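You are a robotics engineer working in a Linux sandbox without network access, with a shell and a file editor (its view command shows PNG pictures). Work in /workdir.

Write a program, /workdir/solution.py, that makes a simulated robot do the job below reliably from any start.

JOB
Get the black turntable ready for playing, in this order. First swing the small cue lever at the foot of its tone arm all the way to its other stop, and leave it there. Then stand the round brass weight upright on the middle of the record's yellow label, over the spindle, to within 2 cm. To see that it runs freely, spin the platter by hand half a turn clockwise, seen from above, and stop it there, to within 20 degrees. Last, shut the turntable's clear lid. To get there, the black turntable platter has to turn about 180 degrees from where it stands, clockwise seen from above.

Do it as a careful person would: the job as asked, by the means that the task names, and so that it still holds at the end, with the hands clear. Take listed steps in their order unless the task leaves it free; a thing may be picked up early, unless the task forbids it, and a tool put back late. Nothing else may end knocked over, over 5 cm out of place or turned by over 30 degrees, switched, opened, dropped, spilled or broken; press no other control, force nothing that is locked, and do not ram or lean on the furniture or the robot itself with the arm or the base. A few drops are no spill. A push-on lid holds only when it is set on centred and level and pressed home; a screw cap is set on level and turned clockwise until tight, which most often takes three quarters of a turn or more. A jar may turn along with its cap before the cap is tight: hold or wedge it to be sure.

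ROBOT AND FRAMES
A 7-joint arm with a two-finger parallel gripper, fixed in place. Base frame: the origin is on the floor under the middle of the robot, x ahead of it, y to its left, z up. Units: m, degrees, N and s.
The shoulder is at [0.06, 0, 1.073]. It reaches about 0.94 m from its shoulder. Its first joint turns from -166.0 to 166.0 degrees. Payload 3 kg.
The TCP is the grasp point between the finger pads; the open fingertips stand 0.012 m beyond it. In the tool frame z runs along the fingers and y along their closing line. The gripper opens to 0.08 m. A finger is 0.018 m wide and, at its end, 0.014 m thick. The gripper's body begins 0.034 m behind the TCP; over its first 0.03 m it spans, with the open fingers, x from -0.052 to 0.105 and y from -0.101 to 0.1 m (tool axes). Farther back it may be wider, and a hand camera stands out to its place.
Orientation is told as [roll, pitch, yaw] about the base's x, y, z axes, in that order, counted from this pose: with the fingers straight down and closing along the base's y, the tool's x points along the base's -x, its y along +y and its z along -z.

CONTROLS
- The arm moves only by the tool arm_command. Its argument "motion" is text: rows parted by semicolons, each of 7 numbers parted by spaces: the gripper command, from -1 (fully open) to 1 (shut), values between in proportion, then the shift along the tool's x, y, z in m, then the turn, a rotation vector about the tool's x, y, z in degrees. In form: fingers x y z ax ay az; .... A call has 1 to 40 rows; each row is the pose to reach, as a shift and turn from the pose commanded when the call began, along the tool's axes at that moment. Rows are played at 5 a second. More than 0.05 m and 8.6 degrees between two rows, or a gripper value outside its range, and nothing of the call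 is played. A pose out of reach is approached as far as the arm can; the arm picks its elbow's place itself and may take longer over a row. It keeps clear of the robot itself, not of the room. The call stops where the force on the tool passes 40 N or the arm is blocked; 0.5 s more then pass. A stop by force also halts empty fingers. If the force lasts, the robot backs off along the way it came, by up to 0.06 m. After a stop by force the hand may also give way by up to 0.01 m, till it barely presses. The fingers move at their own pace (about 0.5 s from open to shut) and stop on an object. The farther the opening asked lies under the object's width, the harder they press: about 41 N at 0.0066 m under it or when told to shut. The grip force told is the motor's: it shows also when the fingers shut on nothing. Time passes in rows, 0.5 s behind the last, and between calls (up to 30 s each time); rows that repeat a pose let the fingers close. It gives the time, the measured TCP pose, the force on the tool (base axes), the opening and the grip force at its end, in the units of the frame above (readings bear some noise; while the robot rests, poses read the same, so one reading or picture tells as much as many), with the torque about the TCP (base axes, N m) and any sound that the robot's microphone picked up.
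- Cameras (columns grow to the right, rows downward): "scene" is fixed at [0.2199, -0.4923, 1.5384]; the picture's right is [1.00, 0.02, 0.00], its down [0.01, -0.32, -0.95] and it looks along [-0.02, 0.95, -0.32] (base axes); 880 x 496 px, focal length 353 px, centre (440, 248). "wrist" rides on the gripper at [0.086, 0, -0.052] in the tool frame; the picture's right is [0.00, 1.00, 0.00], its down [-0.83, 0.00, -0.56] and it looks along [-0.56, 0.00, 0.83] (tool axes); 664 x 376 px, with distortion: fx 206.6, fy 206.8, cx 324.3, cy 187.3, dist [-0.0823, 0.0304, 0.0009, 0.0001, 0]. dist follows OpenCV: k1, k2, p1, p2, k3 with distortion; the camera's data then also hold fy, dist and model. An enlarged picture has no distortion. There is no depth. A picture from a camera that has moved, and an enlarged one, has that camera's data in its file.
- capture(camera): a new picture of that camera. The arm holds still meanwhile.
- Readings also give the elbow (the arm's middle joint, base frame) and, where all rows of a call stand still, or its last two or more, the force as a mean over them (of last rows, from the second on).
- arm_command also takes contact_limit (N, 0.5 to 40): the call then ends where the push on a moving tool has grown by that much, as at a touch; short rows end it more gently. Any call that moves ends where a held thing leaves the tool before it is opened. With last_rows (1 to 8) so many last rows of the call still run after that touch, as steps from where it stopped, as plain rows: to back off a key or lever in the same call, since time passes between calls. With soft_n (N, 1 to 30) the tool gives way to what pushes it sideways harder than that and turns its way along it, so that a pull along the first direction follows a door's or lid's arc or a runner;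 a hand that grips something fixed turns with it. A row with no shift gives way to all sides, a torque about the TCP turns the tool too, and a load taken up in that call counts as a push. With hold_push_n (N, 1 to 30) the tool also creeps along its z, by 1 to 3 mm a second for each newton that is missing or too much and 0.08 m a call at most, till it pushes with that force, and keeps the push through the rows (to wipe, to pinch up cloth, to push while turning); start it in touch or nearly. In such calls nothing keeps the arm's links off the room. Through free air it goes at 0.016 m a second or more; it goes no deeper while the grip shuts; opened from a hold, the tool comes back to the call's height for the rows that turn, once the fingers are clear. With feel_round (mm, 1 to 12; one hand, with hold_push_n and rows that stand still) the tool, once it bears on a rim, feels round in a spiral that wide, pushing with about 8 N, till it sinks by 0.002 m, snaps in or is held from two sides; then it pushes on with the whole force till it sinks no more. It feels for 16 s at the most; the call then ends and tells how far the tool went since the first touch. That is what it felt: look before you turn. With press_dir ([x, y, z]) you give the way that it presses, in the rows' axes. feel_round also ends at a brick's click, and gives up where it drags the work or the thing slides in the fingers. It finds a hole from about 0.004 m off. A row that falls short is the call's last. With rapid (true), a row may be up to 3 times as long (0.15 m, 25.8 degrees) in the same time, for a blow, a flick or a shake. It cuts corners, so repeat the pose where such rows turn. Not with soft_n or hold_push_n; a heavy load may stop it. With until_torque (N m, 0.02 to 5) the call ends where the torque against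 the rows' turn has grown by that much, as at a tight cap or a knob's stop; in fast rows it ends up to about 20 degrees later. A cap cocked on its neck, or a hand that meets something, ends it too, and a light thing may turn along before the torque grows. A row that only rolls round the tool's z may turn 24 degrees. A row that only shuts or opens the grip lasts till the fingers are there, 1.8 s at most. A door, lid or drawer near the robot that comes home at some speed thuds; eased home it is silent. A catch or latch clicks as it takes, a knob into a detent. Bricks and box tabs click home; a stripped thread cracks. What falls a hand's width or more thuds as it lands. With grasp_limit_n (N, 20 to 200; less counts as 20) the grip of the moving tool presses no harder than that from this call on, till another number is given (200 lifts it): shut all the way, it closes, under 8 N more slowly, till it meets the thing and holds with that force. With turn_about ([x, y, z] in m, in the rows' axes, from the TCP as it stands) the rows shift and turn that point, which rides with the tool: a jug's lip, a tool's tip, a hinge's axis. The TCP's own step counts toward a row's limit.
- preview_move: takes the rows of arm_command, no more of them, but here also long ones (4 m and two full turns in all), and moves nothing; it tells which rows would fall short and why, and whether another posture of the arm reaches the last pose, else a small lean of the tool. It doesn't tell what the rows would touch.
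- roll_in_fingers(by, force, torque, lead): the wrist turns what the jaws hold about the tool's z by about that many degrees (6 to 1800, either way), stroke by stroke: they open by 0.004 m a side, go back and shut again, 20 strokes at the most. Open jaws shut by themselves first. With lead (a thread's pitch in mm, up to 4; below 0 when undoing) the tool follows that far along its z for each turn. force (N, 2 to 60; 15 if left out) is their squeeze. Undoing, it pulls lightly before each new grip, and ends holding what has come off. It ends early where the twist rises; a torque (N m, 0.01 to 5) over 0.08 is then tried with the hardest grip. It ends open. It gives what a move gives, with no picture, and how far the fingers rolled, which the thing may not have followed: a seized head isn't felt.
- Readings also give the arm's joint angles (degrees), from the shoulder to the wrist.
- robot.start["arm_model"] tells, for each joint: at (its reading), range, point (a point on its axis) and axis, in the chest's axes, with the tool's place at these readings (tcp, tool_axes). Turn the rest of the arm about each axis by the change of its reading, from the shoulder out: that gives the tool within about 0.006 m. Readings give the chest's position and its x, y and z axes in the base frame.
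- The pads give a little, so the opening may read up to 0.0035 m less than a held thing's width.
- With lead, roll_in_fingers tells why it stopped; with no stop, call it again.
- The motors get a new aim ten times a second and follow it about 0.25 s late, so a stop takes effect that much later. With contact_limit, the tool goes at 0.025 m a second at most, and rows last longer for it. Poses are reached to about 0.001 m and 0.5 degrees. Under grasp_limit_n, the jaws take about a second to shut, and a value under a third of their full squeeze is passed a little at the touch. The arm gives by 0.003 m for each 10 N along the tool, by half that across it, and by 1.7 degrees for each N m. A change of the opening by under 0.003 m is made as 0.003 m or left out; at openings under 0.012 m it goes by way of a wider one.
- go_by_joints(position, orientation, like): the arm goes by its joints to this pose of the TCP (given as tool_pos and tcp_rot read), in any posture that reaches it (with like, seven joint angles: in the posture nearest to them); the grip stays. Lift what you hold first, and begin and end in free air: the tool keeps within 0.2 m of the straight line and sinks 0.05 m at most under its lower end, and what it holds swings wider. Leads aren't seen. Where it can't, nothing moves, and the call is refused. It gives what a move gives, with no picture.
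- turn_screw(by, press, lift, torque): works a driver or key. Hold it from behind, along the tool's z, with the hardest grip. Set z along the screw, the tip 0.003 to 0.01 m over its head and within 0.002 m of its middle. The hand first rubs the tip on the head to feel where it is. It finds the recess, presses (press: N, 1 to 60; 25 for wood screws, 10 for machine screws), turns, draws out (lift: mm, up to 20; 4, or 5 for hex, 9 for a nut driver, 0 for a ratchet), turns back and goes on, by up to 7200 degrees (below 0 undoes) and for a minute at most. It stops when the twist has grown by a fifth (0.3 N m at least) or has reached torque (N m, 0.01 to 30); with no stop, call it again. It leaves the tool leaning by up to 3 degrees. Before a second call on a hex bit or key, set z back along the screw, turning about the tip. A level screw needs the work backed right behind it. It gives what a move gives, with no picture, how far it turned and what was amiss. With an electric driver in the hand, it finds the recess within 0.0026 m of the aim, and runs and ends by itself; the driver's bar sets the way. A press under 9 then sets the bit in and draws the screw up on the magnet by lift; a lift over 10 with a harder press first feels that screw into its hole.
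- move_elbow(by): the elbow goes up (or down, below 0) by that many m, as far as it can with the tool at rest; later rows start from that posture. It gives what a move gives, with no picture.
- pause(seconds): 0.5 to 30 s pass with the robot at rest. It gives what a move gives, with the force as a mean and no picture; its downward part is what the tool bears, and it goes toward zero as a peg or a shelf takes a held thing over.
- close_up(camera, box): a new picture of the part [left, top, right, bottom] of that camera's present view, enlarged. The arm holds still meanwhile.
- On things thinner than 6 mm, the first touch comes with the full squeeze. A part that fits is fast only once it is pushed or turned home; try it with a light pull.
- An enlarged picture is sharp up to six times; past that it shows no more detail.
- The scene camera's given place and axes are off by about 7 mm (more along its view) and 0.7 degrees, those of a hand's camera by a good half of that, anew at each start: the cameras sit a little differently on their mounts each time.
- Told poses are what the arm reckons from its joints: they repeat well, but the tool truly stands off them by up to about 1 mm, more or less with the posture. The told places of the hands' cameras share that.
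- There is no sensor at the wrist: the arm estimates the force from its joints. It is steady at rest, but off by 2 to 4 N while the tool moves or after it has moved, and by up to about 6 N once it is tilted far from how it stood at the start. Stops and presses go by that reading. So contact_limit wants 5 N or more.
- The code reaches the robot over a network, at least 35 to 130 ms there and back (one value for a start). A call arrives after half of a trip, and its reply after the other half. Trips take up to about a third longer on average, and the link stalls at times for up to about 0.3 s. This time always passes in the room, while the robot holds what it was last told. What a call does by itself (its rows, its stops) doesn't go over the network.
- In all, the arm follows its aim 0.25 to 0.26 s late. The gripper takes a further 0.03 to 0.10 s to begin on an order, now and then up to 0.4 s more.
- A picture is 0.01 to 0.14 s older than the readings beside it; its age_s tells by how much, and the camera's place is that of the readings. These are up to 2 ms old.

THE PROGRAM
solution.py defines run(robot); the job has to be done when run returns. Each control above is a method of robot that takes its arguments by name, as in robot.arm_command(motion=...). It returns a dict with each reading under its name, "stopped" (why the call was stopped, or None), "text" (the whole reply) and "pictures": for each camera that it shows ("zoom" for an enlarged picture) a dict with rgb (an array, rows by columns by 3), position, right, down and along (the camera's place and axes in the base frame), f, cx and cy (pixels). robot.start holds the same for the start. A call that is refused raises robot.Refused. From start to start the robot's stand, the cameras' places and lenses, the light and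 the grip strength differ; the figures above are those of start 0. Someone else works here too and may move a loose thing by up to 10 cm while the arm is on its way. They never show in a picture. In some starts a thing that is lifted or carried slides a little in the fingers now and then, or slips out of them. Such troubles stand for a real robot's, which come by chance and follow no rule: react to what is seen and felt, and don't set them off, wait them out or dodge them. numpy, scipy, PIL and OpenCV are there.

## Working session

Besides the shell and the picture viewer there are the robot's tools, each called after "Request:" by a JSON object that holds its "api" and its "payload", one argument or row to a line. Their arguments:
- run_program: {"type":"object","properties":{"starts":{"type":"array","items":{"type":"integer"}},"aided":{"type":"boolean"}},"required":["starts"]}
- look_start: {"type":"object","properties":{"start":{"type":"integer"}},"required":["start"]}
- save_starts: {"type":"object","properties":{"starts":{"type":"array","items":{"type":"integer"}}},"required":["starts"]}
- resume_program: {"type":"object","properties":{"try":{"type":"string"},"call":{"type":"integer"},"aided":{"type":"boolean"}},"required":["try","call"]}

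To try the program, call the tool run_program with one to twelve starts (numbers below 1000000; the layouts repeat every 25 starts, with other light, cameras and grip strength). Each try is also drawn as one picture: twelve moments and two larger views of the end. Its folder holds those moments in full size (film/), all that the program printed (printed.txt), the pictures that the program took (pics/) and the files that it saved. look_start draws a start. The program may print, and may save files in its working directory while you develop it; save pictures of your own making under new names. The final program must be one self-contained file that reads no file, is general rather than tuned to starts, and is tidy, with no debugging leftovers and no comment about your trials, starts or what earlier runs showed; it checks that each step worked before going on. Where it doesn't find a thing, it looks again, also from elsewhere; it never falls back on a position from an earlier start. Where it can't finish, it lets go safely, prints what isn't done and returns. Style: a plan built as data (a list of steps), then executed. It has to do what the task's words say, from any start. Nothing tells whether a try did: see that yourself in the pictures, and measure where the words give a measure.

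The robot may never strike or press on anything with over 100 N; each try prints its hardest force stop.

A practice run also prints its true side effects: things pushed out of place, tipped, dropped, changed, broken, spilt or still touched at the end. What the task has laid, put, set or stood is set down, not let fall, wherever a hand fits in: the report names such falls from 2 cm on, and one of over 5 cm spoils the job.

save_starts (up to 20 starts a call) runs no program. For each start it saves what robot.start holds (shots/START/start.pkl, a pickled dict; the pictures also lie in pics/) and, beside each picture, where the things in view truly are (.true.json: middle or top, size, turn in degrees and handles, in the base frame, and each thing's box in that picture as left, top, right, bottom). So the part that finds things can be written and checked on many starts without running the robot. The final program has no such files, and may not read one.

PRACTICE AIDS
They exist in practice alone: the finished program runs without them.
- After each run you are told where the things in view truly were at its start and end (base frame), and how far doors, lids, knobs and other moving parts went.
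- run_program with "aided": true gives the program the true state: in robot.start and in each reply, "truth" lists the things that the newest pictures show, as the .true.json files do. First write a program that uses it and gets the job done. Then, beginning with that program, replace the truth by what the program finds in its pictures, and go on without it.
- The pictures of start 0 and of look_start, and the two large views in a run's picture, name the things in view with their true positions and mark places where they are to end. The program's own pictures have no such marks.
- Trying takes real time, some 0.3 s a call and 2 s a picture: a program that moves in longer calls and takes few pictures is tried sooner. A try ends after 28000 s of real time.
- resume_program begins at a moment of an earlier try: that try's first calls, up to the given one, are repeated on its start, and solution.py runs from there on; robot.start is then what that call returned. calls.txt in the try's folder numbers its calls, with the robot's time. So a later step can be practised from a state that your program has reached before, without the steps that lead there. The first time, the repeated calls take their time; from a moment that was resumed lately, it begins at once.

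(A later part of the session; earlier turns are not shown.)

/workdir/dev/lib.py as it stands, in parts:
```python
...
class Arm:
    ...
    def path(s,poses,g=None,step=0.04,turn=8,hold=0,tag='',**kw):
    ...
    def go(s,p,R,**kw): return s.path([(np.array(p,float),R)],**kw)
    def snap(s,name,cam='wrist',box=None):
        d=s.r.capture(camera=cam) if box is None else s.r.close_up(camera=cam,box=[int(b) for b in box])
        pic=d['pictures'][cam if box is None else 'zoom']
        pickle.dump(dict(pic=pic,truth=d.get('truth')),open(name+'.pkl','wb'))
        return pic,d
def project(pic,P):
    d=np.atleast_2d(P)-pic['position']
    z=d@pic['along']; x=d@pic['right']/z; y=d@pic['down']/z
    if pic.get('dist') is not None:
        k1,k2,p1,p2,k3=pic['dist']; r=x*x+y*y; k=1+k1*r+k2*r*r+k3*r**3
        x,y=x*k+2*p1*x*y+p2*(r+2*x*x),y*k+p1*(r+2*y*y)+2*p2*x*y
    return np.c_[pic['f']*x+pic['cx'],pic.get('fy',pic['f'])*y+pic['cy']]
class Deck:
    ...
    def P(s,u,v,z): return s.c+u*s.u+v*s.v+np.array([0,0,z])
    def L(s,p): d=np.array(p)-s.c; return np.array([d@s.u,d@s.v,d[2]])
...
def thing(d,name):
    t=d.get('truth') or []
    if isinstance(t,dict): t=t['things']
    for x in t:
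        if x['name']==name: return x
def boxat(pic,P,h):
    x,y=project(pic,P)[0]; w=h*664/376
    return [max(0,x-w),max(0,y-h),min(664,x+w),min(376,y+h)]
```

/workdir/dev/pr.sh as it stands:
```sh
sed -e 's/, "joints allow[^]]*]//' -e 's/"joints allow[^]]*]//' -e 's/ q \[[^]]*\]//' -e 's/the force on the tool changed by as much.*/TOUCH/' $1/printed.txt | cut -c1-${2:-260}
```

View /workdir/pics/a.png

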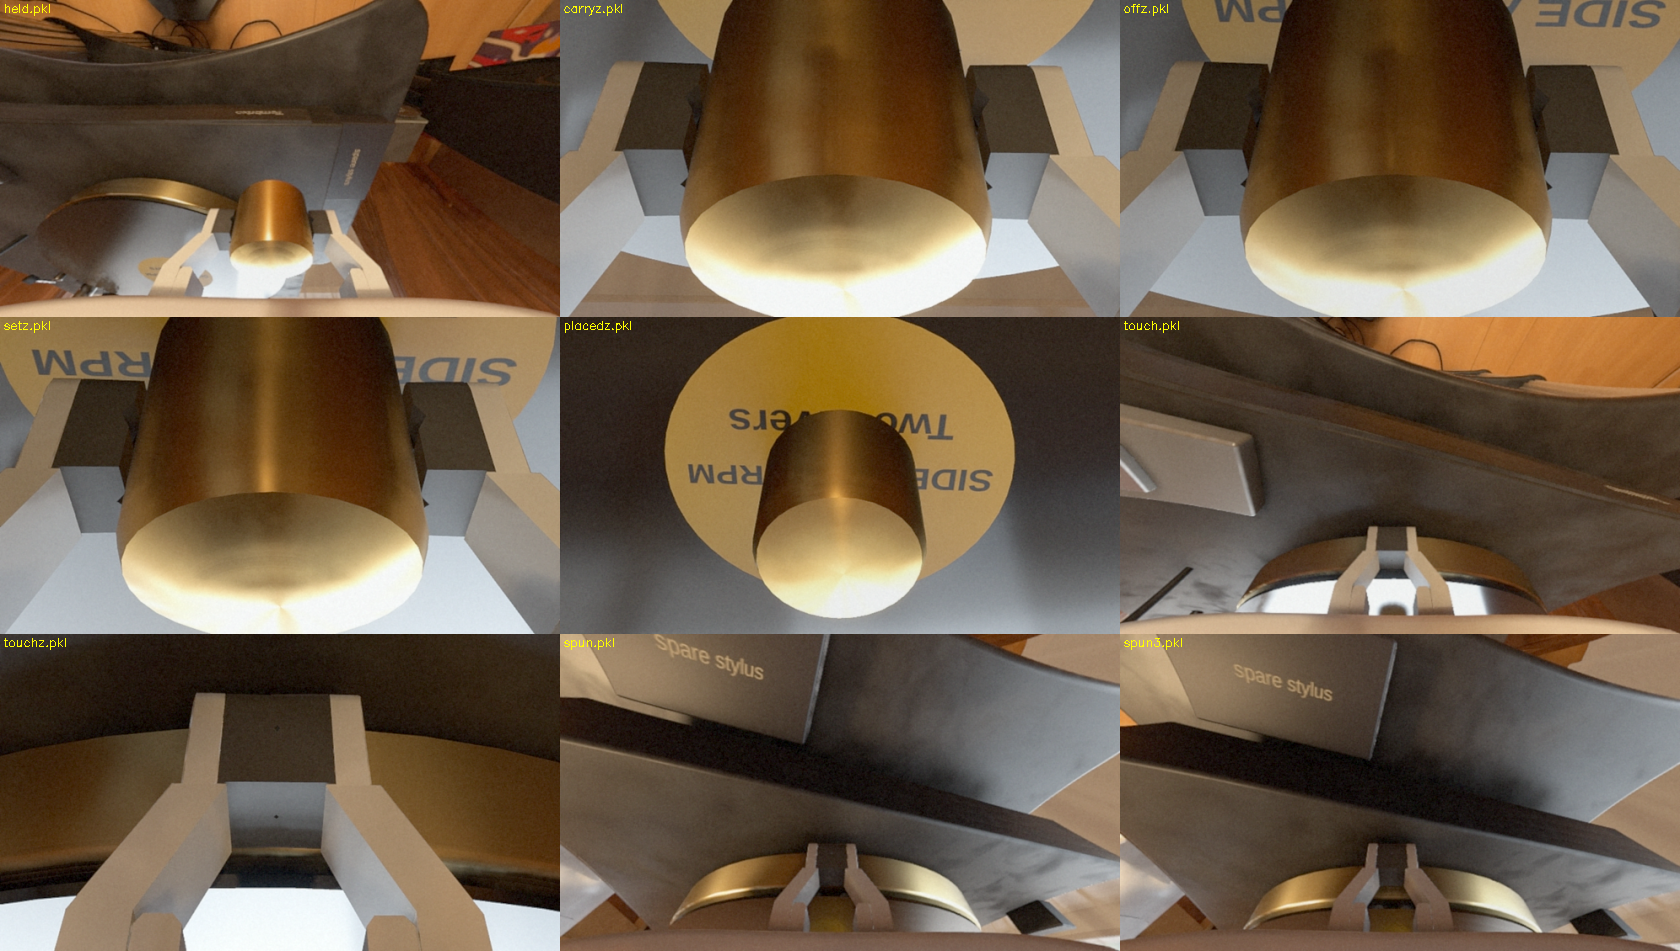

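```bash
cd /workdir
cat > dev/e6.py <<'E'
def run(robot):
    a=Arm(robot); D=Deck(thing(robot.start,'black turntable platter')['pivot'])
    R=D.R()
    tilt=lambda th: Rot.from_rotvec(D.v*np.radians(th)).as_matrix()@D.R()
    def T(d,*ks):
        for k in ks:
            t=thing(d,k); print('  T',k,t and {x:t[x] for x in t if x in ('centre','yaw','tilt','now')})
    def zoom(n,P,r):
        pic=a.pic; x,y=project(pic,P)[0]; q=project(pic,np.array(P)+r*np.vstack([np.eye(3),-np.eye(3)]))
        h=max(31,np.abs(q-[x,y]).max(0)[1]*1.1,np.abs(q-[x,y]).max(0)[0]*1.1*376/664)
        return a.snap(n,box=boxat(pic,P,h))
    def look(n):
        a.pic,d=a.snap(n); return d
    def settle(p,R,tag=''):
        for _ in range(3):
            a.go(p,R,hold=1,tag=tag)
            if np.linalg.norm(a.p-p)<0.0005: break
    O=D.P(0,0,0.996)
    a.path([(np.r_[a.p[:2],1.5],a.R),(D.P(0.05,-0.27,1.47),R)],hold=1,tag='survey'); look('v0')
    a.go(D.P(0.04,-0.17,1.22),R,hold=1,tag='over'); look('v1'); zoom('v1z',O,0.055); zoom('v1k',D.P(0.19,-0.175,0.978),0.07)
    for n,(p,Q) in enumerate([((-0.01,-0.04,1.12),D.R(yaw=-45)),((0.02,-0.04,1.12),D.R(yaw=45)),((0.04,-0.04,1.12),D.R(yaw=125)),((0.08,-0.05,1.10),tilt(35))]):
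        a.go(D.P(*p),Q,hold=1,tag='cal'); look('c%d'%n); zoom('c%dz'%n,O,0.055)
    # lever
    Q=tilt(42); A=np.array([0,-0.04,0.012]); tcp=lambda u,v,z: D.P(u,v,z)-Q@A
    a.path([(tcp(0.29,0.0,1.10),Q),(tcp(0.29,0.03,1.04),Q)],hold=1,tag='near'); look('l0'); zoom('l0z',D.P(0.229,0.05,0.99),0.032)
    a.go(tcp(0.25,0.03,0.99),Q,hold=1,tag='near'); look('l1'); zoom('l1z',D.P(0.229,0.05,0.99),0.032)
    a.go(tcp(0.25,0.03,0.965),Q,contact_limit=6,step=0.002,tag='deck')
    z=D.L(a.p+a.R@A)[2]; print('tip z',z); z+=0.0012
    settle(tcp(0.24,0.03,z),Q,'raise')
    a.go(tcp(0.229,0.03,z),Q,contact_limit=7,step=0.003,tag='in')
    def C(ph):
        t=np.radians(ph); r=0.031; d=0.005
        return tcp(0.2255,0.068-r*np.cos(t)-d*np.sin(t)-0.009,0.980+r*np.sin(t)-d*np.cos(t)-0.003)
    a.path([(tcp(0.229,0.03,z+0.010),Q)]+[(C(x),Q) for x in range(25,81,5)],contact_limit=7,step=0.003,tag='lift')
    print('tip',D.L(a.p+a.R@A))
    a.path([(a.p-0.012*D.v,Q),(tcp(0.25,0.03,0.99),Q)],hold=1,step=0.01,tag='off'); look('l2'); zoom('l2z',D.P(0.229,0.05,0.99),0.032)
    a.go(tcp(0.29,0.03,1.04),Q,hold=1,tag='off'); d=look('l3'); zoom('l3z',D.P(0.229,0.05,0.99),0.032); T(d,'black turntable cue lever')
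    a.path([(tcp(0.29,0.0,1.10),Q),(D.P(0.0,-0.17,1.20),R)],hold=1,tag='over'); d=look('w0'); T(d,'brass weight')
    for attempt in range(3):
        W=D.L(thing(d,'brass weight')['centre'])
        a.go(D.P(W[0],W[1],1.06),R,hold=1,g=-1,tag='over'); d=look('w1_%d'%attempt); T(d,'brass weight'); 
        W2=D.L(thing(d,'brass weight')['centre']); zoom('w1z_%d'%attempt,D.P(*W2),0.036)
        if np.linalg.norm(W2-W)>0.003: continue
        settle(D.P(W[0],W[1],W[2]+0.04),R); d=look('w2_%d'%attempt); T(d,'brass weight'); zoom('w2z_%d'%attempt,D.P(*W2),0.036)
        if np.linalg.norm(D.L(thing(d,'brass weight')['centre'])-W)>0.003: continue
        a.go(D.P(W[0],W[1],W[2]+0.001),R,contact_limit=8,hold=1,tag='down')
        a.go(a.p,R,g=1,hold=3,tag='grip'); d=look('h0_%d'%attempt); zoom('h0z_%d'%attempt,a.p,0.034); T(d,'brass weight')
        a.go(D.P(W[0],W[1],1.023),R,step=0.012,hold=1,tag='lift'); d=look('h1_%d'%attempt); T(d,'brass weight')
        if a.last['gripper_width']<0.035 or a.last['stopped']: continue
        e=W[:2]/np.hypot(*W[:2])*0.075
        a.go(D.P(e[0],e[1],1.023),R,step=0.02,hold=1,tag='carry'); d=look('h2_%d'%attempt); zoom('h2z_%d'%attempt,a.p,0.034); T(d,'brass weight')
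        if a.last['gripper_width']<0.035 or a.last['stopped']: continue
        a.path([(D.P(e[0]*.6,e[1]*.6,1.034),R),(D.P(0,0,1.034),R)],step=0.015,hold=1,tag='carry')
        if a.last['gripper_width']<0.035 or a.last['stopped']: d=look('lost'); continue
        settle(D.P(0,0,1.034),R); d=look('h3_%d'%attempt); zoom('h3z_%d'%attempt,a.p-[0,0,0.01],0.05); T(d,'brass weight')
        a.go(D.P(0,0,1.008),R,contact_limit=6,step=0.003,tag='set'); d=look('h4_%d'%attempt); T(d,'brass weight')
        a.go(a.p,R,g=-1,hold=2,tag='open')
        break
    def label(n):
        a.path([(np.r_[a.p[:2],1.09],a.R),(D.P(0,0.0,1.11),R)],hold=1,g=a.g,tag='label'); d=look(n); zoom(n+'z',O,0.058); T(d,'black turntable platter','brass weight')
    label('r0')
    pol=lambda r,ps,z: D.P(r*np.cos(np.radians(ps)),r*np.sin(np.radians(ps)),z)
    Rp=lambda ps: D.R(yaw=ps+90)
    for k in range(3):
        a.path([(pol(0.175,-70,1.07),Rp(-70)),(pol(0.175,-70,1.01),Rp(-70))],g=1,tag='rim')
        a.path([(pol(0.169,-70,0.985),Rp(-70)),(pol(0.155,-70,0.985),Rp(-70))],contact_limit=6,step=0.003,tag='touch')
        r=np.hypot(*D.L(a.p)[:2]); print('r',r)
        a.path([(pol(r,ps,0.985),Rp(ps)) for ps in np.r_[[-70]*3,np.linspace(-70,-130,16)]],hold=3,hold_push_n=6,press_dir=[-1,0,0],tag='spin')
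        a.go(pol(0.172,-130,0.985),Rp(-130),step=0.004,tag='off')
        label('r%d'%(k+1))
    def LP(u,r,h,ang):
        t=np.radians(ang); return D.P(u,0.182-r*np.cos(t)+h*np.sin(t),0.982+r*np.sin(t)+h*np.cos(t))
    RL=lambda ang: D.R(lean=max(0,35-(75-ang)*0.8),roll=179)
    a.path([(D.P(0.1,-0.15,1.25),D.R(roll=60)),(D.P(0.2,-0.13,1.42),D.R(lean=20,roll=130)),(D.P(0.22,-0.05,1.44),RL(75)),(LP(0.22,0.425,0.095,75),RL(75))],tag='lid')
    a.go(LP(0.22,0.38,0.10,75),RL(75),contact_limit=7,tag='behind')
    a.path([(LP(0.22,0.38,0.08,t),RL(t)) for t in np.linspace(75,30,23)],tag='pull')
    a.path([(LP(0.22,0.38,0.11,30),RL(30)),(LP(0.05,0.35,0.11,30),RL(30))],tag='shift')
    a.path([(LP(0.05,0.35,0.08,t),RL(t)) for t in np.linspace(30,4,14)],tag='push')
    a.go(LP(0.05,0.35,0.06,0),RL(0),contact_limit=7,step=0.003,tag='home'); print('lid top',D.L(a.p)[2]-0.012)
    a.go(LP(0.05,0.35,0.22,0),RL(0),tag='away'); look('end')
E
cat dev/lib.py dev/e6.py > solution.py
```

```text
(no output)
```

Request:
{"api": "run_program", "payload": {
  "starts": [1],
  "aided": true
}}

```text
start 1: the program ran to its end; ended at 129 s after 92 calls; force stops 0; side effects: none; picture: runs/009_start1/film.png
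truly, at the start (base frame, m): brass weight middle [0.021, 0.496, 0.986], turned -45.0 degrees; middle of the black turntable's record top [0.238, 0.526, 0.996], turned -45.0 degrees; black turntable platter middle [0.238, 0.526, 0.981], turned to -0.0 degrees (shut 0.0, open 360.0); turntable lid middle [0.396, 0.614, 1.188], turned to 75.0 degrees (shut 0.0, open 75.0)
truly, at the end (base frame, m): brass weight middle [0.238, 0.526, 1.016], turned 132.0 degrees; middle of the black turntable's record top [0.238, 0.526, 0.996], turned 132.0 degrees; black turntable platter middle [0.238, 0.526, 0.981], turned to 183.3 degrees (shut 0.0, open 360.0); turntable lid middle [0.26, 0.477, 1.028], turned to -0.0 degrees (shut 0.0, open 75.0); black turntable speed key middle [0.238, 0.279, 0.98], slid to -0.0 (shut 0.0, open 0.002); record middle [0.238, 0.526, 0.995], turned 132.0 degrees; black turntable start key middle [0.266, 0.25, 0.98], slid to -0.0 (shut 0.0, open 0.002); black turntable middle [0.264, 0.482, 0.952], turned -45.0 degrees; black turntable arm tube middle [0.447, 0.452, 1.023], turned to 0.2 degrees (shut 0.0, open 14.0); black turntable tonearm middle [0.452, 0.457, 1.016], turned to 0.0 degrees (shut 0.0, open 51.0); stylus box lid middle [-0.02, 0.598, 0.916], turned to -0.0 degrees (shut 0.0, open 105.0)
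truly, parts that move: black turntable platter turns from 0 (shut) to 360 (open) degrees: -0 at the start, -0 to 183.6 on the way, 183.3 at the end; turntable lid turns from 0 (shut) to 75 (open) degrees: 75 at the start, -0 to 75 on the way, -0 at the end; black turntable speed key slides from 0 (shut) to 2 (open) mm: -0 at the start, -0 to -0 on the way, -0 at the end; black turntable start key slides from 0 (shut) to 2 (open) mm: -0 at the start, -0 to -0 on the way, -0 at the end; black turntable arm tube turns from 0 (shut) to 14 (open) degrees: -0.1 at the start, -0.1 to 0.2 on the way, 0.2 at the end; black turntable tonearm turns from 0 (shut) to 51 (open) degrees: -0 at the start, -0 to -0 on the way, 0 at the end; stylus box lid turns from 0 (shut) to 105 (open) degrees: -0 at the start, -0 to -0 on the way, -0 at the end; disc tray slides from 0 (shut) to 150 (open) mm: 0 at the start, 0 to 0 on the way, 0 at the end
 F [-0.6, -0.9, 2.4] M [0.06, -0.09, 0.04] w 0.0 24.9 q [41.3, 0.1, 47.8, 132.2, -0.2, 47.6, 84.1] stop None {"joints allow a turn about the tool's z of": [30.0, -290.0]}
label t 104.3 p [0.2393, 0.5263, 1.1092] [0.0, 0.4, 44.8] F [-1.3, -0.5, 1.0] M [0.0, -0.08, -0.02] w 0.0 24.8 q [35.7, 0.2, 35.4, 112.5, 0.1, 67.7, 26.3] stop None {"joints allow a turn about the tool's z of": [90.0, -230.0]}
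  T black turntable platter {'centre': [0.238, 0.526, 0.981], 'now': 183.3}
  T brass weight {'centre': [0.238, 0.526, 1.016], 'yaw': 132.0, 'tilt': 0}
lid t 111.4 p [0.5089, 0.4866, 1.4179] [-0.6, 35.0, -135.9] F [-2.7, 2.2, 1.5] M [-0.3, 0.01, -0.26] w 0.0 24.7 q [67.2, 5.7, -21.4, 73.2, 1.4, 66.5, -177.9] stop None {"joints allow a turn about the tool's z of": [300.0, -30.0]}
behind t 113.8 p [0.5205, 0.4985, 1.3742] [-0.6, 35.0, -136.4] F [-1.8, 1.6, 1.8] M [-0.33, -0.06, -0.04] w 0.0 24.8 q [66.8, 5.8, -20.7, 79.9, 0.9, 59.7, -177.2] stop None {"joints allow a turn about the tool's z of": [300.0, -30.0]}
pull t 119.0 p [0.3178, 0.2941, 1.2413] [-0.1, 0.2, -135.9] F [0.0, -1.0, 0.6] M [0.13, 0.07, -0.03] w 0.0 24.8 q [69.6, -31.3, -15.4, 123.1, -7.8, 87.1, -167.4] stop None {"joints allow a turn about the tool's z of": [310.0, -90.0]}
shift t 120.8 p [0.2268, 0.4441, 1.2525] [0.3, -0.1, -136.0] F [-0.5, -0.3, -0.3] M [0.11, 0.03, -0.03] w 0.0 24.3 q [75.2, -14.9, -4.9, 108.1, -1.5, 86.9, -153.4] stop None {"joints allow a turn about the tool's z of": [280.0, -60.0]}
push t 124.3 p [0.1583, 0.3766, 1.0857] [-0.6, -0.1, -135.9] F [-0.4, -0.3, 1.3] M [0.14, 0.1, 0.02] w 0.0 24.3 q [77.8, -28.8, -2.5, 145.3, -0.7, 63.3, -148.1] stop None {"joints allow a turn about the tool's z of": [290.0, -110.0]}
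home t 127.5 p [0.1563, 0.374, 1.056] [0.2, -0.1, -135.9] F [-0.1, -0.1, 2.7] M [0.08, 0.01, -0.02] w 0.0 24.3 q [77.7, -27.5, -2.0, 148.7, -1.2, 58.9, -147.6] stop stopped in row 13: the force on the tool changed by as much as was asked; the commanded pose now lies on the row's line, as far along as the tool got {"joints allow a turn about the tool's z of": [290.0, -110.0], 'stopped in row 13': "the force on the tool changed by as much as was asked; the commanded pose now lies on the row's line, as far along as the tool got"}
lid top 1.044
away t 128.9 p [0.1542, 0.3709, 1.2015] [0.0, 0.2, -136.0] F [-0.5, -0.1, 1.3] M [0.01, 0.04, -0.07] w 0.0 24.4 q [77.4, -32.1, -1.3, 130.7, -0.8, 81.2, -147.5] stop None {"joints allow a turn about the tool's z of": [280.0, -100.0]}
```

```bash
cd /workdir
sh dev/pr.sh runs/009_start1 150 | grep -E "^(deck|tip|in |lift|set|r |spin|  T black turntable p)"; cp solution.py dev/aided_full.py
```

```text
deck t 25.9 p [0.4202, 0.3858, 1.0107] [41.9, 0.0, 44.9] F [-0.6, -1.0, 2.9] M [-0.1, -0.18, 0.04] w 0.0798 0.0 stop stopped in row 10: TOUCH
tip z 0.9750549592263842
in t 28.3 p [0.4064, 0.4009, 1.0118] [41.9, -0.1, 44.9] F [-0.4, -0.6, 1.2] M [0.01, -0.16, -0.04] w 0.0801 0.1 stop None {}
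lift t 32.0 p [0.4099, 0.409, 1.0365] [42.2, 0.4, 44.8] F [-2.1, -2.8, -0.3] M [0.02, -0.05, -0.18] w 0.0801 0.1 stop stopped in row 15: TOUCH
tip [0.22585368 0.03849523 1.00074239]
lift t 49.7 p [0.0211, 0.4956, 1.0237] [0.2, -0.1, 44.9] F [-0.4, 0.5, -3.3] M [0.05, 0.06, 0.04] w 0.043 35.3 stop None {}
set t 58.0 p [0.2378, 0.5267, 1.0165] [-0.5, 0.0, 45.1] F [-0.2, 0.3, -1.9] M [-0.1, -0.07, 0.17] w 0.043 35.2 stop stopped in row 8: TOUCH
  T black turntable platter {'centre': [0.238, 0.526, 0.981], 'now': 0.8}
r 0.1617358958302083
spin t 71.4 p [0.0757, 0.514, 0.9852] [-0.3, -0.1, 5.2] F [-4.8, -1.6, 3.0] M [-0.06, 0.06, -0.04] w 0.0 24.4 stop None {'mean force': [-5.59, -1.54, 
  T black turntable platter {'centre': [0.238, 0.526, 0.981], 'now': 61.8}
r 0.16198385722040332
spin t 86.0 p [0.0765, 0.5141, 0.9849] [0.1, 0.0, 5.1] F [-5.8, -0.6, 1.2] M [0.05, -0.18, 0.08] w 0.0 25.2 stop None {'mean force': [-6.86, -0.32, 1.
  T black turntable platter {'centre': [0.238, 0.526, 0.981], 'now': 122.1}
r 0.16258785317482977
spin t 100.3 p [0.0756, 0.5141, 0.9851] [0.1, 0.0, 5.1] F [-6.2, -1.9, -0.8] M [0.14, -0.09, 0.1] w 0.0 25.0 stop None {'mean force': [-6.42, -1.74, -
  T black turntable platter {'centre': [0.238, 0.526, 0.981], 'now': 183.3}
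```

Request:
{"api": "run_program", "payload": {
  "starts": [0,2,3,4,5,6,7,8,9,10,11,12],
  "aided": true
}}

```text
start 0: the program ran to its end; ended at 132 s after 91 calls; force stops 0; side effects: none; picture: runs/010_start0/film.png
truly, at the start (base frame, m): brass weight middle [-0.015, 0.602, 0.986], turned -45.0 degrees; middle of the black turntable's record top [0.202, 0.632, 0.996], turned -45.0 degrees; black turntable platter middle [0.202, 0.632, 0.981], turned to -0.0 degrees (shut 0.0, open 360.0); turntable lid middle [0.361, 0.72, 1.188], turned to 75.0 degrees (shut 0.0, open 75.0)
truly, at the end (base frame, m): brass weight middle [0.203, 0.632, 1.016], turned 134.0 degrees; middle of the black turntable's record top [0.202, 0.632, 0.996], turned 134.0 degrees; black turntable platter middle [0.202, 0.632, 0.981], turned to 180.9 degrees (shut 0.0, open 360.0); turntable lid middle [0.224, 0.583, 1.028], turned to -0.0 degrees (shut 0.0, open 75.0); black turntable speed key middle [0.202, 0.385, 0.98], slid to -0.0 (shut 0.0, open 0.002); record middle [0.202, 0.632, 0.995], turned 134.0 degrees; black turntable start key middle [0.231, 0.356, 0.98], slid to -0.0 (shut 0.0, open 0.002); black turntable middle [0.228, 0.588, 0.952], turned -45.0 degrees; black turntable arm tube middle [0.411, 0.558, 1.023], turned to 0.2 degrees (shut 0.0, open 14.0); stylus box lid middle [-0.055, 0.704, 0.916], turned to -0.0 degrees (shut 0.0, open 105.0); stylus box middle [-0.054, 0.705, 0.899], turned -45.0 degrees
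truly, parts that move: black turntable platter turns from 0 (shut) to 360 (open) degrees: -0 at the start, -0 to 181.5 on the way, 180.9 at the end; turntable lid turns from 0 (shut) to 75 (open) degrees: 75 at the start, -0 to 75 on the way, -0 at the end; black turntable speed key slides from 0 (shut) to 2 (open) mm: -0 at the start, -0 to -0 on the way, -0 at the end; black turntable start key slides from 0 (shut) to 2 (open) mm: -0 at the start, -0 to -0 on the way, -0 at the end; black turntable arm tube turns from 0 (shut) to 14 (open) degrees: -0.1 at the start, -0.1 to 0.2 on the way, 0.2 at the end; black turntable tonearm turns from 0 (shut) to 51 (open) degrees: -0 at the start, -0 to -0 on the way, 0 at the end; stylus box lid turns from 0 (shut) to 105 (open) degrees: -0 at the start, -0 to -0 on the way, -0 at the end; disc tray slides from 0 (shut) to 150 (open) mm: 0 at the start, 0 to 0 on the way, 0 at the end
, 5.2] F [-0.3, -0.6, 0.3] M [0.11, 0.0, 0.11] w 0.0 31.7 q [63.5, 19.7, 31.4, 108.8, -12.3, 54.9, 95.3] stop None {"joints allow a turn about the tool's z of": [20.0, -330.0]}
label t 106.7 p [0.2024, 0.6308, 1.1102] [0.0, -0.1, 44.8] F [-0.7, -0.8, -0.8] M [0.14, -0.02, 0.02] w 0.0 32.1 q [50.3, 18.6, 31.6, 91.0, -10.1, 73.2, 38.8] stop None {"joints allow a turn about the tool's z of": [80.0, -270.0]}
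  T black turntable platter {'centre': [0.202, 0.632, 0.981], 'now': 180.9}
  T brass weight {'centre': [0.203, 0.632, 1.016], 'yaw': 134.0, 'tilt': 0}
lid t 114.0 p [0.4728, 0.5921, 1.4175] [-1.0, 35.0, -136.4] F [-0.9, -1.0, -0.6] M [0.03, -0.2, 0.13] w 0.0 31.5 q [55.4, 22.4, 2.2, 48.5, -7.9, 74.8, -166.9] stop None {"joints allow a turn about the tool's z of": [290.0, -40.0]}
behind t 116.5 p [0.4852, 0.6037, 1.3752] [-0.5, 34.7, -136.2] F [-0.3, -0.7, 0.1] M [0.06, -0.04, 0.06] w 0.0 31.6 q [54.7, 20.9, 2.5, 57.6, -8.3, 67.5, -166.4] stop None {"joints allow a turn about the tool's z of": [290.0, -40.0]}
pull t 121.8 p [0.2827, 0.4006, 1.2395] [0.1, 0.3, -135.7] F [0.1, -1.5, 1.5] M [0.25, 0.19, 0.12] w 0.0 31.5 q [58.5, -18.2, 2.1, 113.5, 0.5, 84.5, -163.8] stop None {"joints allow a turn about the tool's z of": [300.0, -50.0]}
shift t 123.6 p [0.1898, 0.5506, 1.2517] [0.3, 0.2, -136.3] F [-1.6, -0.9, 1.2] M [0.11, -0.03, 0.04] w 0.0 31.8 q [64.4, 1.7, 12.7, 89.9, -0.7, 88.4, -146.6] stop None {"joints allow a turn about the tool's z of": [260.0, -60.0]}
push t 127.0 p [0.1229, 0.4823, 1.0868] [-0.1, -0.2, -135.8] F [-1.0, -0.1, 0.7] M [0.07, -0.06, 0.12] w 0.0 31.6 q [65.8, -11.5, 15.9, 128.7, 3.8, 62.5, -144.6] stop None {"joints allow a turn about the tool's z of": [270.0, -60.0]}
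home t 130.4 p [0.1201, 0.479, 1.0565] [-0.1, -0.2, -135.8] F [-0.7, -1.4, 1.9] M [0.14, 0.01, 0.06] w 0.0 31.5 q [65.8, -10.4, 16.4, 132.2, 3.7, 57.9, -144.2] stop stopped in row 14: the force on the tool changed by as much as was asked; the commanded pose now lies on the row's line, as far along as the tool got {"joints allow a turn about the tool's z of": [280.0, -60.0], 'stopped in row 14': "the force on the tool changed by as much as was asked; the commanded pose now lies on the row's line, as far along as the tool got"}
lid top 1.0445
away t 131.9 p [0.1191, 0.4776, 1.2021] [-0.3, 0.1, -136.3] F [-1.6, -0.4, -1.6] M [-0.01, -0.08, 0.0] w 0.0 31.2 q [65.1, -15.4, 15.6, 115.5, 4.3, 79.1, -144.4] stop None {"joints allow a turn about the tool's z of": [280.0, -70.0]}

start 2: the program ran to its end; ended at 134 s after 99 calls; force stops 0; side effects: record weight tipped; picture: runs/010_start2/film.png
truly, at the start (base frame, m): brass weight middle [-0.015, 0.531, 0.986], turned -45.0 degrees; middle of the black turntable's record top [0.202, 0.561, 0.996], turned -45.0 degrees; black turntable platter middle [0.202, 0.561, 0.981], turned to -0.0 degrees (shut 0.0, open 360.0); turntable lid middle [0.361, 0.649, 1.188], turned to 75.0 degrees (shut 0.0, open 75.0)
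truly, at the end (base frame, m): brass weight middle [0.23, 0.586, 1.018], turned 133.0 degrees; middle of the black turntable's record top [0.202, 0.561, 0.996], turned 151.0 degrees; black turntable platter middle [0.202, 0.561, 0.981], turned to 164.0 degrees (shut 0.0, open 360.0); turntable lid middle [0.224, 0.513, 1.028], turned to -0.0 degrees (shut 0.0, open 75.0); black turntable speed key middle [0.202, 0.314, 0.98], slid to -0.0 (shut 0.0, open 0.002); record middle [0.201, 0.561, 0.995], turned 151.0 degrees; black turntable start key middle [0.231, 0.286, 0.98], slid to -0.0 (shut 0.0, open 0.002); black turntable middle [0.228, 0.517, 0.952], turned -45.0 degrees; black turntable arm tube middle [0.411, 0.488, 1.023], turned to 0.2 degrees (shut 0.0, open 14.0); black turntable tonearm middle [0.416, 0.493, 1.016], turned to 0.0 degrees (shut 0.0, open 51.0); stylus box lid middle [-0.055, 0.634, 0.916], turned to -0.0 degrees (shut 0.0, open 105.0)
truly, parts that move: black turntable platter turns from 0 (shut) to 360 (open) degrees: -0 at the start, -17.1 to 164 on the way, 164 at the end; turntable lid turns from 0 (shut) to 75 (open) degrees: 75 at the start, -0 to 75 on the way, -0 at the end; black turntable speed key slides from 0 (shut) to 2 (open) mm: -0 at the start, -0 to -0 on the way, -0 at the end; black turntable start key slides from 0 (shut) to 2 (open) mm: -0 at the start, -0 to -0 on the way, -0 at the end; black turntable arm tube turns from 0 (shut) to 14 (open) degrees: -0.1 at the start, -0.1 to 0.2 on the way, 0.2 at the end; black turntable tonearm turns from 0 (shut) to 51 (open) degrees: -0 at the start, -0 to -0 on the way, 0 at the end; stylus box lid turns from 0 (shut) to 105 (open) degrees: -0 at the start, -0 to -0 on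 the way, -0 at the end; disc tray slides from 0 (shut) to 150 (open) mm: 0 at the start, 0 to 0 on the way, 0 at the end
] [0.1, 0.1, 5.0] F [0.4, -0.4, 1.7] M [0.17, 0.14, 0.1] w 0.0 21.2 q [47.8, 8.0, 45.7, 124.8, -7.4, 49.8, 93.0] stop None {"joints allow a turn about the tool's z of": [20.0, -330.0]}
label t 109.4 p [0.2015, 0.5618, 1.1101] [0.0, -0.1, 45.2] F [-0.8, -0.9, 1.6] M [0.06, 0.09, 0.0] w 0.0 21.3 q [38.4, 4.9, 38.8, 107.9, -3.4, 68.2, 33.1] stop None {"joints allow a turn about the tool's z of": [80.0, -240.0]}
  T black turntable platter {'centre': [0.202, 0.561, 0.981], 'now': 164.0}
  T brass weight {'centre': [0.23, 0.586, 1.018], 'yaw': 133.0, 'tilt': 90}
lid t 116.6 p [0.4722, 0.5211, 1.4179] [-0.6, 35.1, -136.1] F [0.3, -0.2, 0.2] M [0.0, 0.09, -0.02] w 0.0 21.8 q [64.7, 6.1, -13.2, 72.4, -3.0, 66.9, -171.7] stop None {"joints allow a turn about the tool's z of": [290.0, -30.0]}
behind t 119.1 p [0.4852, 0.5321, 1.3753] [-0.6, 35.1, -136.1] F [0.4, -1.1, -0.6] M [0.21, -0.03, 0.09] w 0.0 21.4 q [64.0, 6.2, -12.7, 78.9, -3.0, 60.2, -171.6] stop None {"joints allow a turn about the tool's z of": [290.0, -30.0]}
pull t 124.3 p [0.2803, 0.3309, 1.2413] [0.1, 0.0, -136.2] F [-0.4, -0.6, 1.8] M [0.22, 0.19, 0.05] w 0.0 21.3 q [68.1, -29.0, -8.8, 122.1, -4.4, 86.7, -163.2] stop None {"joints allow a turn about the tool's z of": [310.0, -50.0]}
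shift t 126.1 p [0.1908, 0.4786, 1.2531] [0.3, -0.1, -136.2] F [0.1, -1.2, 1.1] M [0.24, 0.02, 0.01] w 0.0 21.4 q [73.2, -10.9, 1.5, 104.0, 0.0, 87.1, -149.2] stop None {"joints allow a turn about the tool's z of": [270.0, -60.0]}
push t 129.5 p [0.1224, 0.4121, 1.086] [-0.4, 0.2, -135.8] F [-0.4, 0.3, 0.8] M [0.08, 0.05, 0.28] w 0.0 21.6 q [77.5, -23.8, 3.5, 141.0, 1.9, 62.3, -144.4] stop None {"joints allow a turn about the tool's z of": [280.0, -70.0]}
home t 132.7 p [0.1201, 0.4081, 1.0564] [-0.1, -0.3, -135.8] F [-0.7, -1.6, 1.7] M [0.25, 0.12, 0.11] w 0.0 21.3 q [77.4, -22.5, 3.9, 144.4, 2.1, 58.3, -144.2] stop stopped in row 13: the force on the tool changed by as much as was asked; the commanded pose now lies on the row's line, as far along as the tool got {"joints allow a turn about the tool's z of": [280.0, -70.0], 'stopped in row 13': "the force on the tool changed by as much as was asked; the commanded pose now lies on the row's line, as far along as the tool got"}
lid top 1.0444
away t 134.3 p [0.1184, 0.4069, 1.2025] [0.1, 0.2, -136.4] F [-0.3, -1.0, -0.2] M [0.16, -0.04, 0.08] w 0.0 21.5 q [76.8, -27.0, 4.1, 126.6, 1.7, 80.3, -143.4] stop None {"joints allow a turn about the tool's z of": [280.0, -70.0]}

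start 3: the program ran to its end; ended at 141 s after 110 calls; force stops 0; side effects: none; picture: runs/010_start3/film.png
truly, at the start (base frame, m): brass weight middle [-0.015, 0.602, 0.986], turned -45.0 degrees; middle of the black turntable's record top [0.202, 0.632, 0.996], turned -45.0 degrees; black turntable platter middle [0.202, 0.632, 0.981], turned to -0.0 degrees (shut 0.0, open 360.0); turntable lid middle [0.361, 0.72, 1.188], turned to 75.0 degrees (shut 0.0, open 75.0)
truly, at the end (base frame, m): brass weight middle [0.203, 0.632, 1.016], turned 134.0 degrees; middle of the black turntable's record top [0.202, 0.632, 0.996], turned 134.0 degrees; black turntable platter middle [0.202, 0.632, 0.981], turned to 181.1 degrees (shut 0.0, open 360.0); turntable lid middle [0.224, 0.583, 1.028], turned to -0.0 degrees (shut 0.0, open 75.0); black turntable speed key middle [0.202, 0.385, 0.98], slid to -0.0 (shut 0.0, open 0.002); record middle [0.202, 0.632, 0.995], turned 134.0 degrees; black turntable start key middle [0.231, 0.356, 0.98], slid to -0.0 (shut 0.0, open 0.002); black turntable middle [0.228, 0.588, 0.952], turned -45.0 degrees; black turntable arm tube middle [0.411, 0.558, 1.023], turned to 0.2 degrees (shut 0.0, open 14.0); stylus box lid middle [-0.055, 0.704, 0.916], turned to -0.0 degrees (shut 0.0, open 105.0); stylus box middle [-0.054, 0.705, 0.899], turned -45.0 degrees
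truly, parts that move: black turntable platter turns from 0 (shut) to 360 (open) degrees: -0 at the start, -0 to 181.4 on the way, 181.1 at the end; turntable lid turns from 0 (shut) to 75 (open) degrees: 75 at the start, -0 to 75 on the way, -0 at the end; black turntable speed key slides from 0 (shut) to 2 (open) mm: -0 at the start, -0 to -0 on the way, -0 at the end; black turntable start key slides from 0 (shut) to 2 (open) mm: -0 at the start, -0 to -0 on the way, -0 at the end; black turntable arm tube turns from 0 (shut) to 14 (open) degrees: -0.1 at the start, -0.1 to 0.2 on the way, 0.2 at the end; stylus box lid turns from 0 (shut) to 105 (open) degrees: -0 at the start, -0 to -0 on the way, -0 at the end; black turntable tonearm turns from 0 (shut) to 51 (open) degrees: -0 at the start, -0 to -0 on the way, 0 at the end; disc tray slides from 0 (shut) to 150 (open) mm: 0 at the start, 0 to 0 on the way, 0 at the end
0, -330.0], 'stops so far': 1}
label t 115.2 p [0.2018, 0.6301, 1.1096] [0.0, 0.0, 44.6] F [0.6, -0.1, -0.1] M [0.26, 0.31, 0.05] w 0.0 30.9 q [71.2, 16.2, 7.1, 91.4, -2.1, 72.5, 34.0] stop None {"joints allow a turn about the tool's z of": [90.0, -250.0], 'stops so far': 1}
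  T black turntable platter {'centre': [0.202, 0.632, 0.981], 'now': 181.1}
  T brass weight {'centre': [0.203, 0.632, 1.016], 'yaw': 134.0, 'tilt': 0}
lid t 123.0 p [0.4722, 0.5926, 1.4187] [-0.8, 35.2, -136.0] F [-0.6, 1.4, 0.4] M [-0.21, -0.02, 0.01] w 0.0 30.5 q [71.3, 23.7, -23.8, 48.2, 5.6, 74.7, -171.8] stop None {"joints allow a turn about the tool's z of": [300.0, -40.0], 'stops so far': 1}
behind t 126.2 p [0.485, 0.6038, 1.3744] [-0.8, 35.1, -136.5] F [-0.1, 0.6, 0.8] M [-0.18, 0.16, 0.15] w 0.0 31.0 q [75.3, 22.2, -27.7, 58.6, 6.2, 66.6, -171.9] stop None {"joints allow a turn about the tool's z of": [300.0, -40.0], 'stops so far': 1}
pull t 131.4 p [0.2823, 0.3999, 1.2417] [0.4, 0.0, -136.0] F [1.1, 1.0, -0.8] M [0.13, 0.42, -0.01] w 0.0 30.7 q [86.4, -19.5, -20.9, 112.7, -7.2, 85.8, -156.8] stop None {"joints allow a turn about the tool's z of": [280.0, -90.0], 'stops so far': 1}
shift t 133.2 p [0.19, 0.5505, 1.2526] [0.1, -0.2, -136.0] F [1.1, 0.3, 1.8] M [0.04, 0.32, 0.04] w 0.0 30.9 q [90.2, 1.9, -13.9, 89.5, 0.5, 88.8, -147.6] stop None {"joints allow a turn about the tool's z of": [260.0, -60.0], 'stops so far': 1}
push t 136.6 p [0.1234, 0.4821, 1.0863] [-0.1, -0.1, -136.0] F [1.9, 1.2, 1.7] M [0.04, 0.42, 0.18] w 0.0 30.5 q [95.0, -11.4, -11.9, 128.8, -2.5, 62.3, -139.5] stop None {"joints allow a turn about the tool's z of": [260.0, -70.0], 'stops so far': 1}
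home t 139.6 p [0.1198, 0.4797, 1.0558] [-0.1, -0.1, -136.0] F [0.5, -1.4, 1.0] M [0.22, 0.29, 0.12] w 0.0 30.4 q [94.7, -10.1, -11.4, 132.2, -2.2, 57.8, -139.5] stop stopped in row 12: the force on the tool changed by as much as was asked; the commanded pose now lies on the row's line, as far along as the tool got {"joints allow a turn about the tool's z of": [260.0, -70.0], 'stops so far': 1, 'stopped in row 12': "the force on the tool changed by as much as was asked; the commanded pose now lies on the row's line, as far along as the tool got"}
lid top 1.0438
away t 141.2 p [0.1185, 0.4769, 1.2019] [-0.2, 0.1, -136.0] F [-0.7, 0.5, -0.4] M [0.13, 0.01, 0.1] w 0.0 30.7 q [93.1, -15.0, -8.9, 115.6, -2.2, 79.0, -139.1] stop None {"joints allow a turn about the tool's z of": [260.0, -70.0], 'stops so far': 1}

start 4: the program ran to its end; ended at 130 s after 94 calls; force stops 0; side effects: none; picture: runs/010_start4/film.png
truly, at the start (base frame, m): black turntable cue lever middle [0.43, 0.393, 0.985], turned to -0.0 degrees (shut 0.0, open 50.0); brass weight middle [0.021, 0.496, 0.986], turned -45.0 degrees; middle of the black turntable's record top [0.238, 0.526, 0.996], turned -45.0 degrees; black turntable platter middle [0.238, 0.526, 0.981], turned to -0.0 degrees (shut 0.0, open 360.0); turntable lid middle [0.396, 0.614, 1.188], turned to 75.0 degrees (shut 0.0, open 75.0); fir cone middle [0.693, -0.125, 0.967], turned -51.0 degrees
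truly, at the end (base frame, m): brass weight middle [0.237, 0.526, 1.016], turned 135.0 degrees; middle of the black turntable's record top [0.238, 0.526, 0.996], turned 136.0 degrees; black turntable platter middle [0.238, 0.526, 0.981], turned to 179.3 degrees (shut 0.0, open 360.0); turntable lid middle [0.26, 0.477, 1.028], turned to -0.0 degrees (shut 0.0, open 75.0); black turntable speed key middle [0.238, 0.279, 0.98], slid to -0.0 (shut 0.0, open 0.002); record middle [0.238, 0.526, 0.995], turned 136.0 degrees; black turntable start key middle [0.266, 0.25, 0.98], slid to -0.0 (shut 0.0, open 0.002); black turntable middle [0.264, 0.482, 0.952], turned -45.0 degrees; black turntable arm tube middle [0.447, 0.452, 1.023], turned to 0.2 degrees (shut 0.0, open 14.0); black turntable tonearm middle [0.452, 0.457, 1.016], turned to 0.0 degrees (shut 0.0, open 51.0); stylus box lid middle [-0.02, 0.598, 0.916], turned to -0.0 degrees (shut 0.0, open 105.0)
truly, parts that move: black turntable cue lever turns from 0 (shut) to 50 (open) degrees: -0 at the start, -0 to 50 on the way, 49.9 at the end; black turntable platter turns from 0 (shut) to 360 (open) degrees: -0 at the start, -0.7 to 179.9 on the way, 179.3 at the end; turntable lid turns from 0 (shut) to 75 (open) degrees: 75 at the start, -0 to 75 on the way, -0 at the end; black turntable speed key slides from 0 (shut) to 2 (open) mm: -0 at the start, -0 to -0 on the way, -0 at the end; black turntable start key slides from 0 (shut) to 2 (open) mm: -0 at the start, -0 to -0 on the way, -0 at the end; black turntable arm tube turns from 0 (shut) to 14 (open) degrees: -0.1 at the start, -0.1 to 0.2 on the way, 0.2 at the end; black turntable tonearm turns from 0 (shut) to 51 (open) degrees: -0 at the start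, -0 to -0 on the way, 0 at the end; stylus box lid turns from 0 (shut) to 105 (open) degrees: -0 at the start, -0 to -0 on the way, -0 at the end
, 0.0, 4.8] F [0.8, -0.6, 0.7] M [0.03, 0.06, 0.01] w 0.0 29.9 q [-3.4, -25.8, 89.4, 130.6, 32.4, 54.3, 60.9] stop None {"joints allow a turn about the tool's z of": [0.0, -330.0]}
label t 103.9 p [0.2376, 0.527, 1.1107] [0.1, -0.3, 45.4] F [0.8, -0.7, -0.5] M [0.04, 0.02, 0.01] w 0.0 29.5 q [0.3, -0.9, 70.8, 113.0, 0.8, 66.9, 25.4] stop None {"joints allow a turn about the tool's z of": [110.0, -270.0]}
  T black turntable platter {'centre': [0.238, 0.526, 0.981], 'now': 179.3}
  T brass weight {'centre': [0.237, 0.526, 1.016], 'yaw': 135.0, 'tilt': 0}
lid t 111.6 p [0.5089, 0.4868, 1.4175] [-0.6, 34.7, -136.3] F [-0.9, 0.3, 0.4] M [-0.02, -0.16, 0.0] w 0.0 29.4 q [50.7, 5.5, -3.2, 73.0, -1.5, 66.8, -176.1] stop None {"joints allow a turn about the tool's z of": [290.0, -30.0]}
behind t 114.8 p [0.5219, 0.4988, 1.3747] [-0.6, 34.7, -136.3] F [-1.5, 0.2, 1.9] M [-0.11, -0.24, 0.12] w 0.0 29.6 q [50.2, 5.8, -2.9, 79.2, -1.4, 60.3, -176.1] stop None {"joints allow a turn about the tool's z of": [290.0, -30.0]}
pull t 120.0 p [0.3184, 0.2945, 1.2389] [0.2, 0.4, -135.7] F [0.2, -0.6, 0.6] M [0.13, 0.11, 0.11] w 0.0 29.7 q [50.2, -29.9, -1.0, 123.7, -0.7, 85.9, -175.0] stop None {"joints allow a turn about the tool's z of": [250.0, -40.0]}
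shift t 121.9 p [0.2273, 0.4434, 1.2531] [-0.2, 0.0, -136.2] F [0.8, -1.3, -0.1] M [0.17, -0.04, 0.07] w 0.0 29.6 q [55.9, -15.4, 11.4, 108.3, 3.2, 86.8, -157.1] stop None {"joints allow a turn about the tool's z of": [290.0, -50.0]}
push t 125.3 p [0.1587, 0.3765, 1.0857] [0.0, -0.1, -135.9] F [-0.9, 0.2, 1.8] M [0.05, -0.13, 0.21] w 0.0 29.4 q [59.8, -29.5, 14.1, 145.0, 7.8, 64.1, -155.4] stop None {"joints allow a turn about the tool's z of": [210.0, -60.0]}
home t 128.3 p [0.1567, 0.3733, 1.0561] [0.0, -0.1, -135.9] F [-0.6, -1.6, 2.3] M [0.16, -0.09, 0.11] w 0.0 29.5 q [60.2, -28.5, 14.5, 148.7, 8.1, 59.4, -155.2] stop stopped in row 13: the force on the tool changed by as much as was asked; the commanded pose now lies on the row's line, as far along as the tool got {"joints allow a turn about the tool's z of": [210.0, -110.0], 'stopped in row 13': "the force on the tool changed by as much as was asked; the commanded pose now lies on the row's line, as far along as the tool got"}
lid top 1.0441
away t 129.7 p [0.1536, 0.3713, 1.2025] [-0.1, 0.0, -135.9] F [0.2, -0.9, 0.1] M [0.1, -0.07, 0.0] w 0.0 29.2 q [60.3, -32.8, 11.9, 130.4, 6.5, 81.9, -154.6] stop None {"joints allow a turn about the tool's z of": [190.0, -60.0]}

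start 5: the program ran to its end; ended at 133 s after 96 calls; force stops 0; side effects: none; picture: runs/010_start5/film.png
truly, at the start (base frame, m): brass weight middle [-0.015, 0.531, 0.986], turned -45.0 degrees; middle of the black turntable's record top [0.202, 0.561, 0.996], turned -45.0 degrees; black turntable platter middle [0.202, 0.561, 0.981], turned to -0.0 degrees (shut 0.0, open 360.0); turntable lid middle [0.361, 0.649, 1.188], turned to 75.0 degrees (shut 0.0, open 75.0)
truly, at the end (base frame, m): brass weight middle [0.202, 0.561, 1.016], turned 134.0 degrees; middle of the black turntable's record top [0.202, 0.561, 0.996], turned 135.0 degrees; black turntable platter middle [0.202, 0.561, 0.981], turned to 180.4 degrees (shut 0.0, open 360.0); turntable lid middle [0.224, 0.513, 1.028], turned to -0.0 degrees (shut 0.0, open 75.0); black turntable speed key middle [0.202, 0.314, 0.98], slid to -0.0 (shut 0.0, open 0.002); record middle [0.202, 0.561, 0.995], turned 135.0 degrees; black turntable start key middle [0.231, 0.286, 0.98], slid to -0.0 (shut 0.0, open 0.002); black turntable middle [0.228, 0.517, 0.952], turned -45.0 degrees; black turntable arm tube middle [0.411, 0.488, 1.023], turned to 0.2 degrees (shut 0.0, open 14.0); black turntable tonearm middle [0.416, 0.493, 1.016], turned to 0.0 degrees (shut 0.0, open 51.0); stylus box lid middle [-0.055, 0.634, 0.916], turned to -0.0 degrees (shut 0.0, open 105.0)
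truly, parts that move: black turntable platter turns from 0 (shut) to 360 (open) degrees: -0 at the start, -0.2 to 181 on the way, 180.4 at the end; turntable lid turns from 0 (shut) to 75 (open) degrees: 75 at the start, -0 to 75 on the way, -0 at the end; black turntable speed key slides from 0 (shut) to 2 (open) mm: -0 at the start, -0 to -0 on the way, -0 at the end; black turntable start key slides from 0 (shut) to 2 (open) mm: -0 at the start, -0 to -0 on the way, -0 at the end; black turntable arm tube turns from 0 (shut) to 14 (open) degrees: -0.1 at the start, -0.1 to 0.2 on the way, 0.2 at the end; black turntable tonearm turns from 0 (shut) to 51 (open) degrees: -0 at the start, -0 to -0 on the way, 0 at the end; stylus box lid turns from 0 (shut) to 105 (open) degrees: -0 at the start, -0 to -0 on the way, -0 at the end; disc tray slides from 0 (shut) to 150 (open) mm: 0 at the start, 0 to 0 on the way, 0 at the end
, 0.3, -0.4] M [0.1, 0.01, -0.03] w 0.0 29.3 q [75.2, 5.8, 18.0, 125.1, -3.0, 49.1, 90.1] stop None {"joints allow a turn about the tool's z of": [30.0, -300.0]}
label t 106.0 p [0.2034, 0.5614, 1.1088] [0.3, 0.3, 45.2] F [-0.4, 1.7, 1.7] M [0.05, -0.16, -0.12] w 0.0 29.3 q [64.0, 4.1, 11.9, 107.8, -0.5, 68.3, 30.9] stop None {"joints allow a turn about the tool's z of": [80.0, -240.0]}
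  T black turntable platter {'centre': [0.202, 0.561, 0.981], 'now': 180.4}
  T brass weight {'centre': [0.202, 0.561, 1.016], 'yaw': 134.0, 'tilt': 0}
lid t 113.6 p [0.4721, 0.5207, 1.4174] [-0.5, 34.9, -136.4] F [0.3, 0.3, -2.8] M [-0.01, -0.14, -0.09] w 0.0 29.0 q [90.0, 7.7, -41.8, 72.3, 2.1, 67.0, -173.9] stop None {"joints allow a turn about the tool's z of": [300.0, -30.0]}
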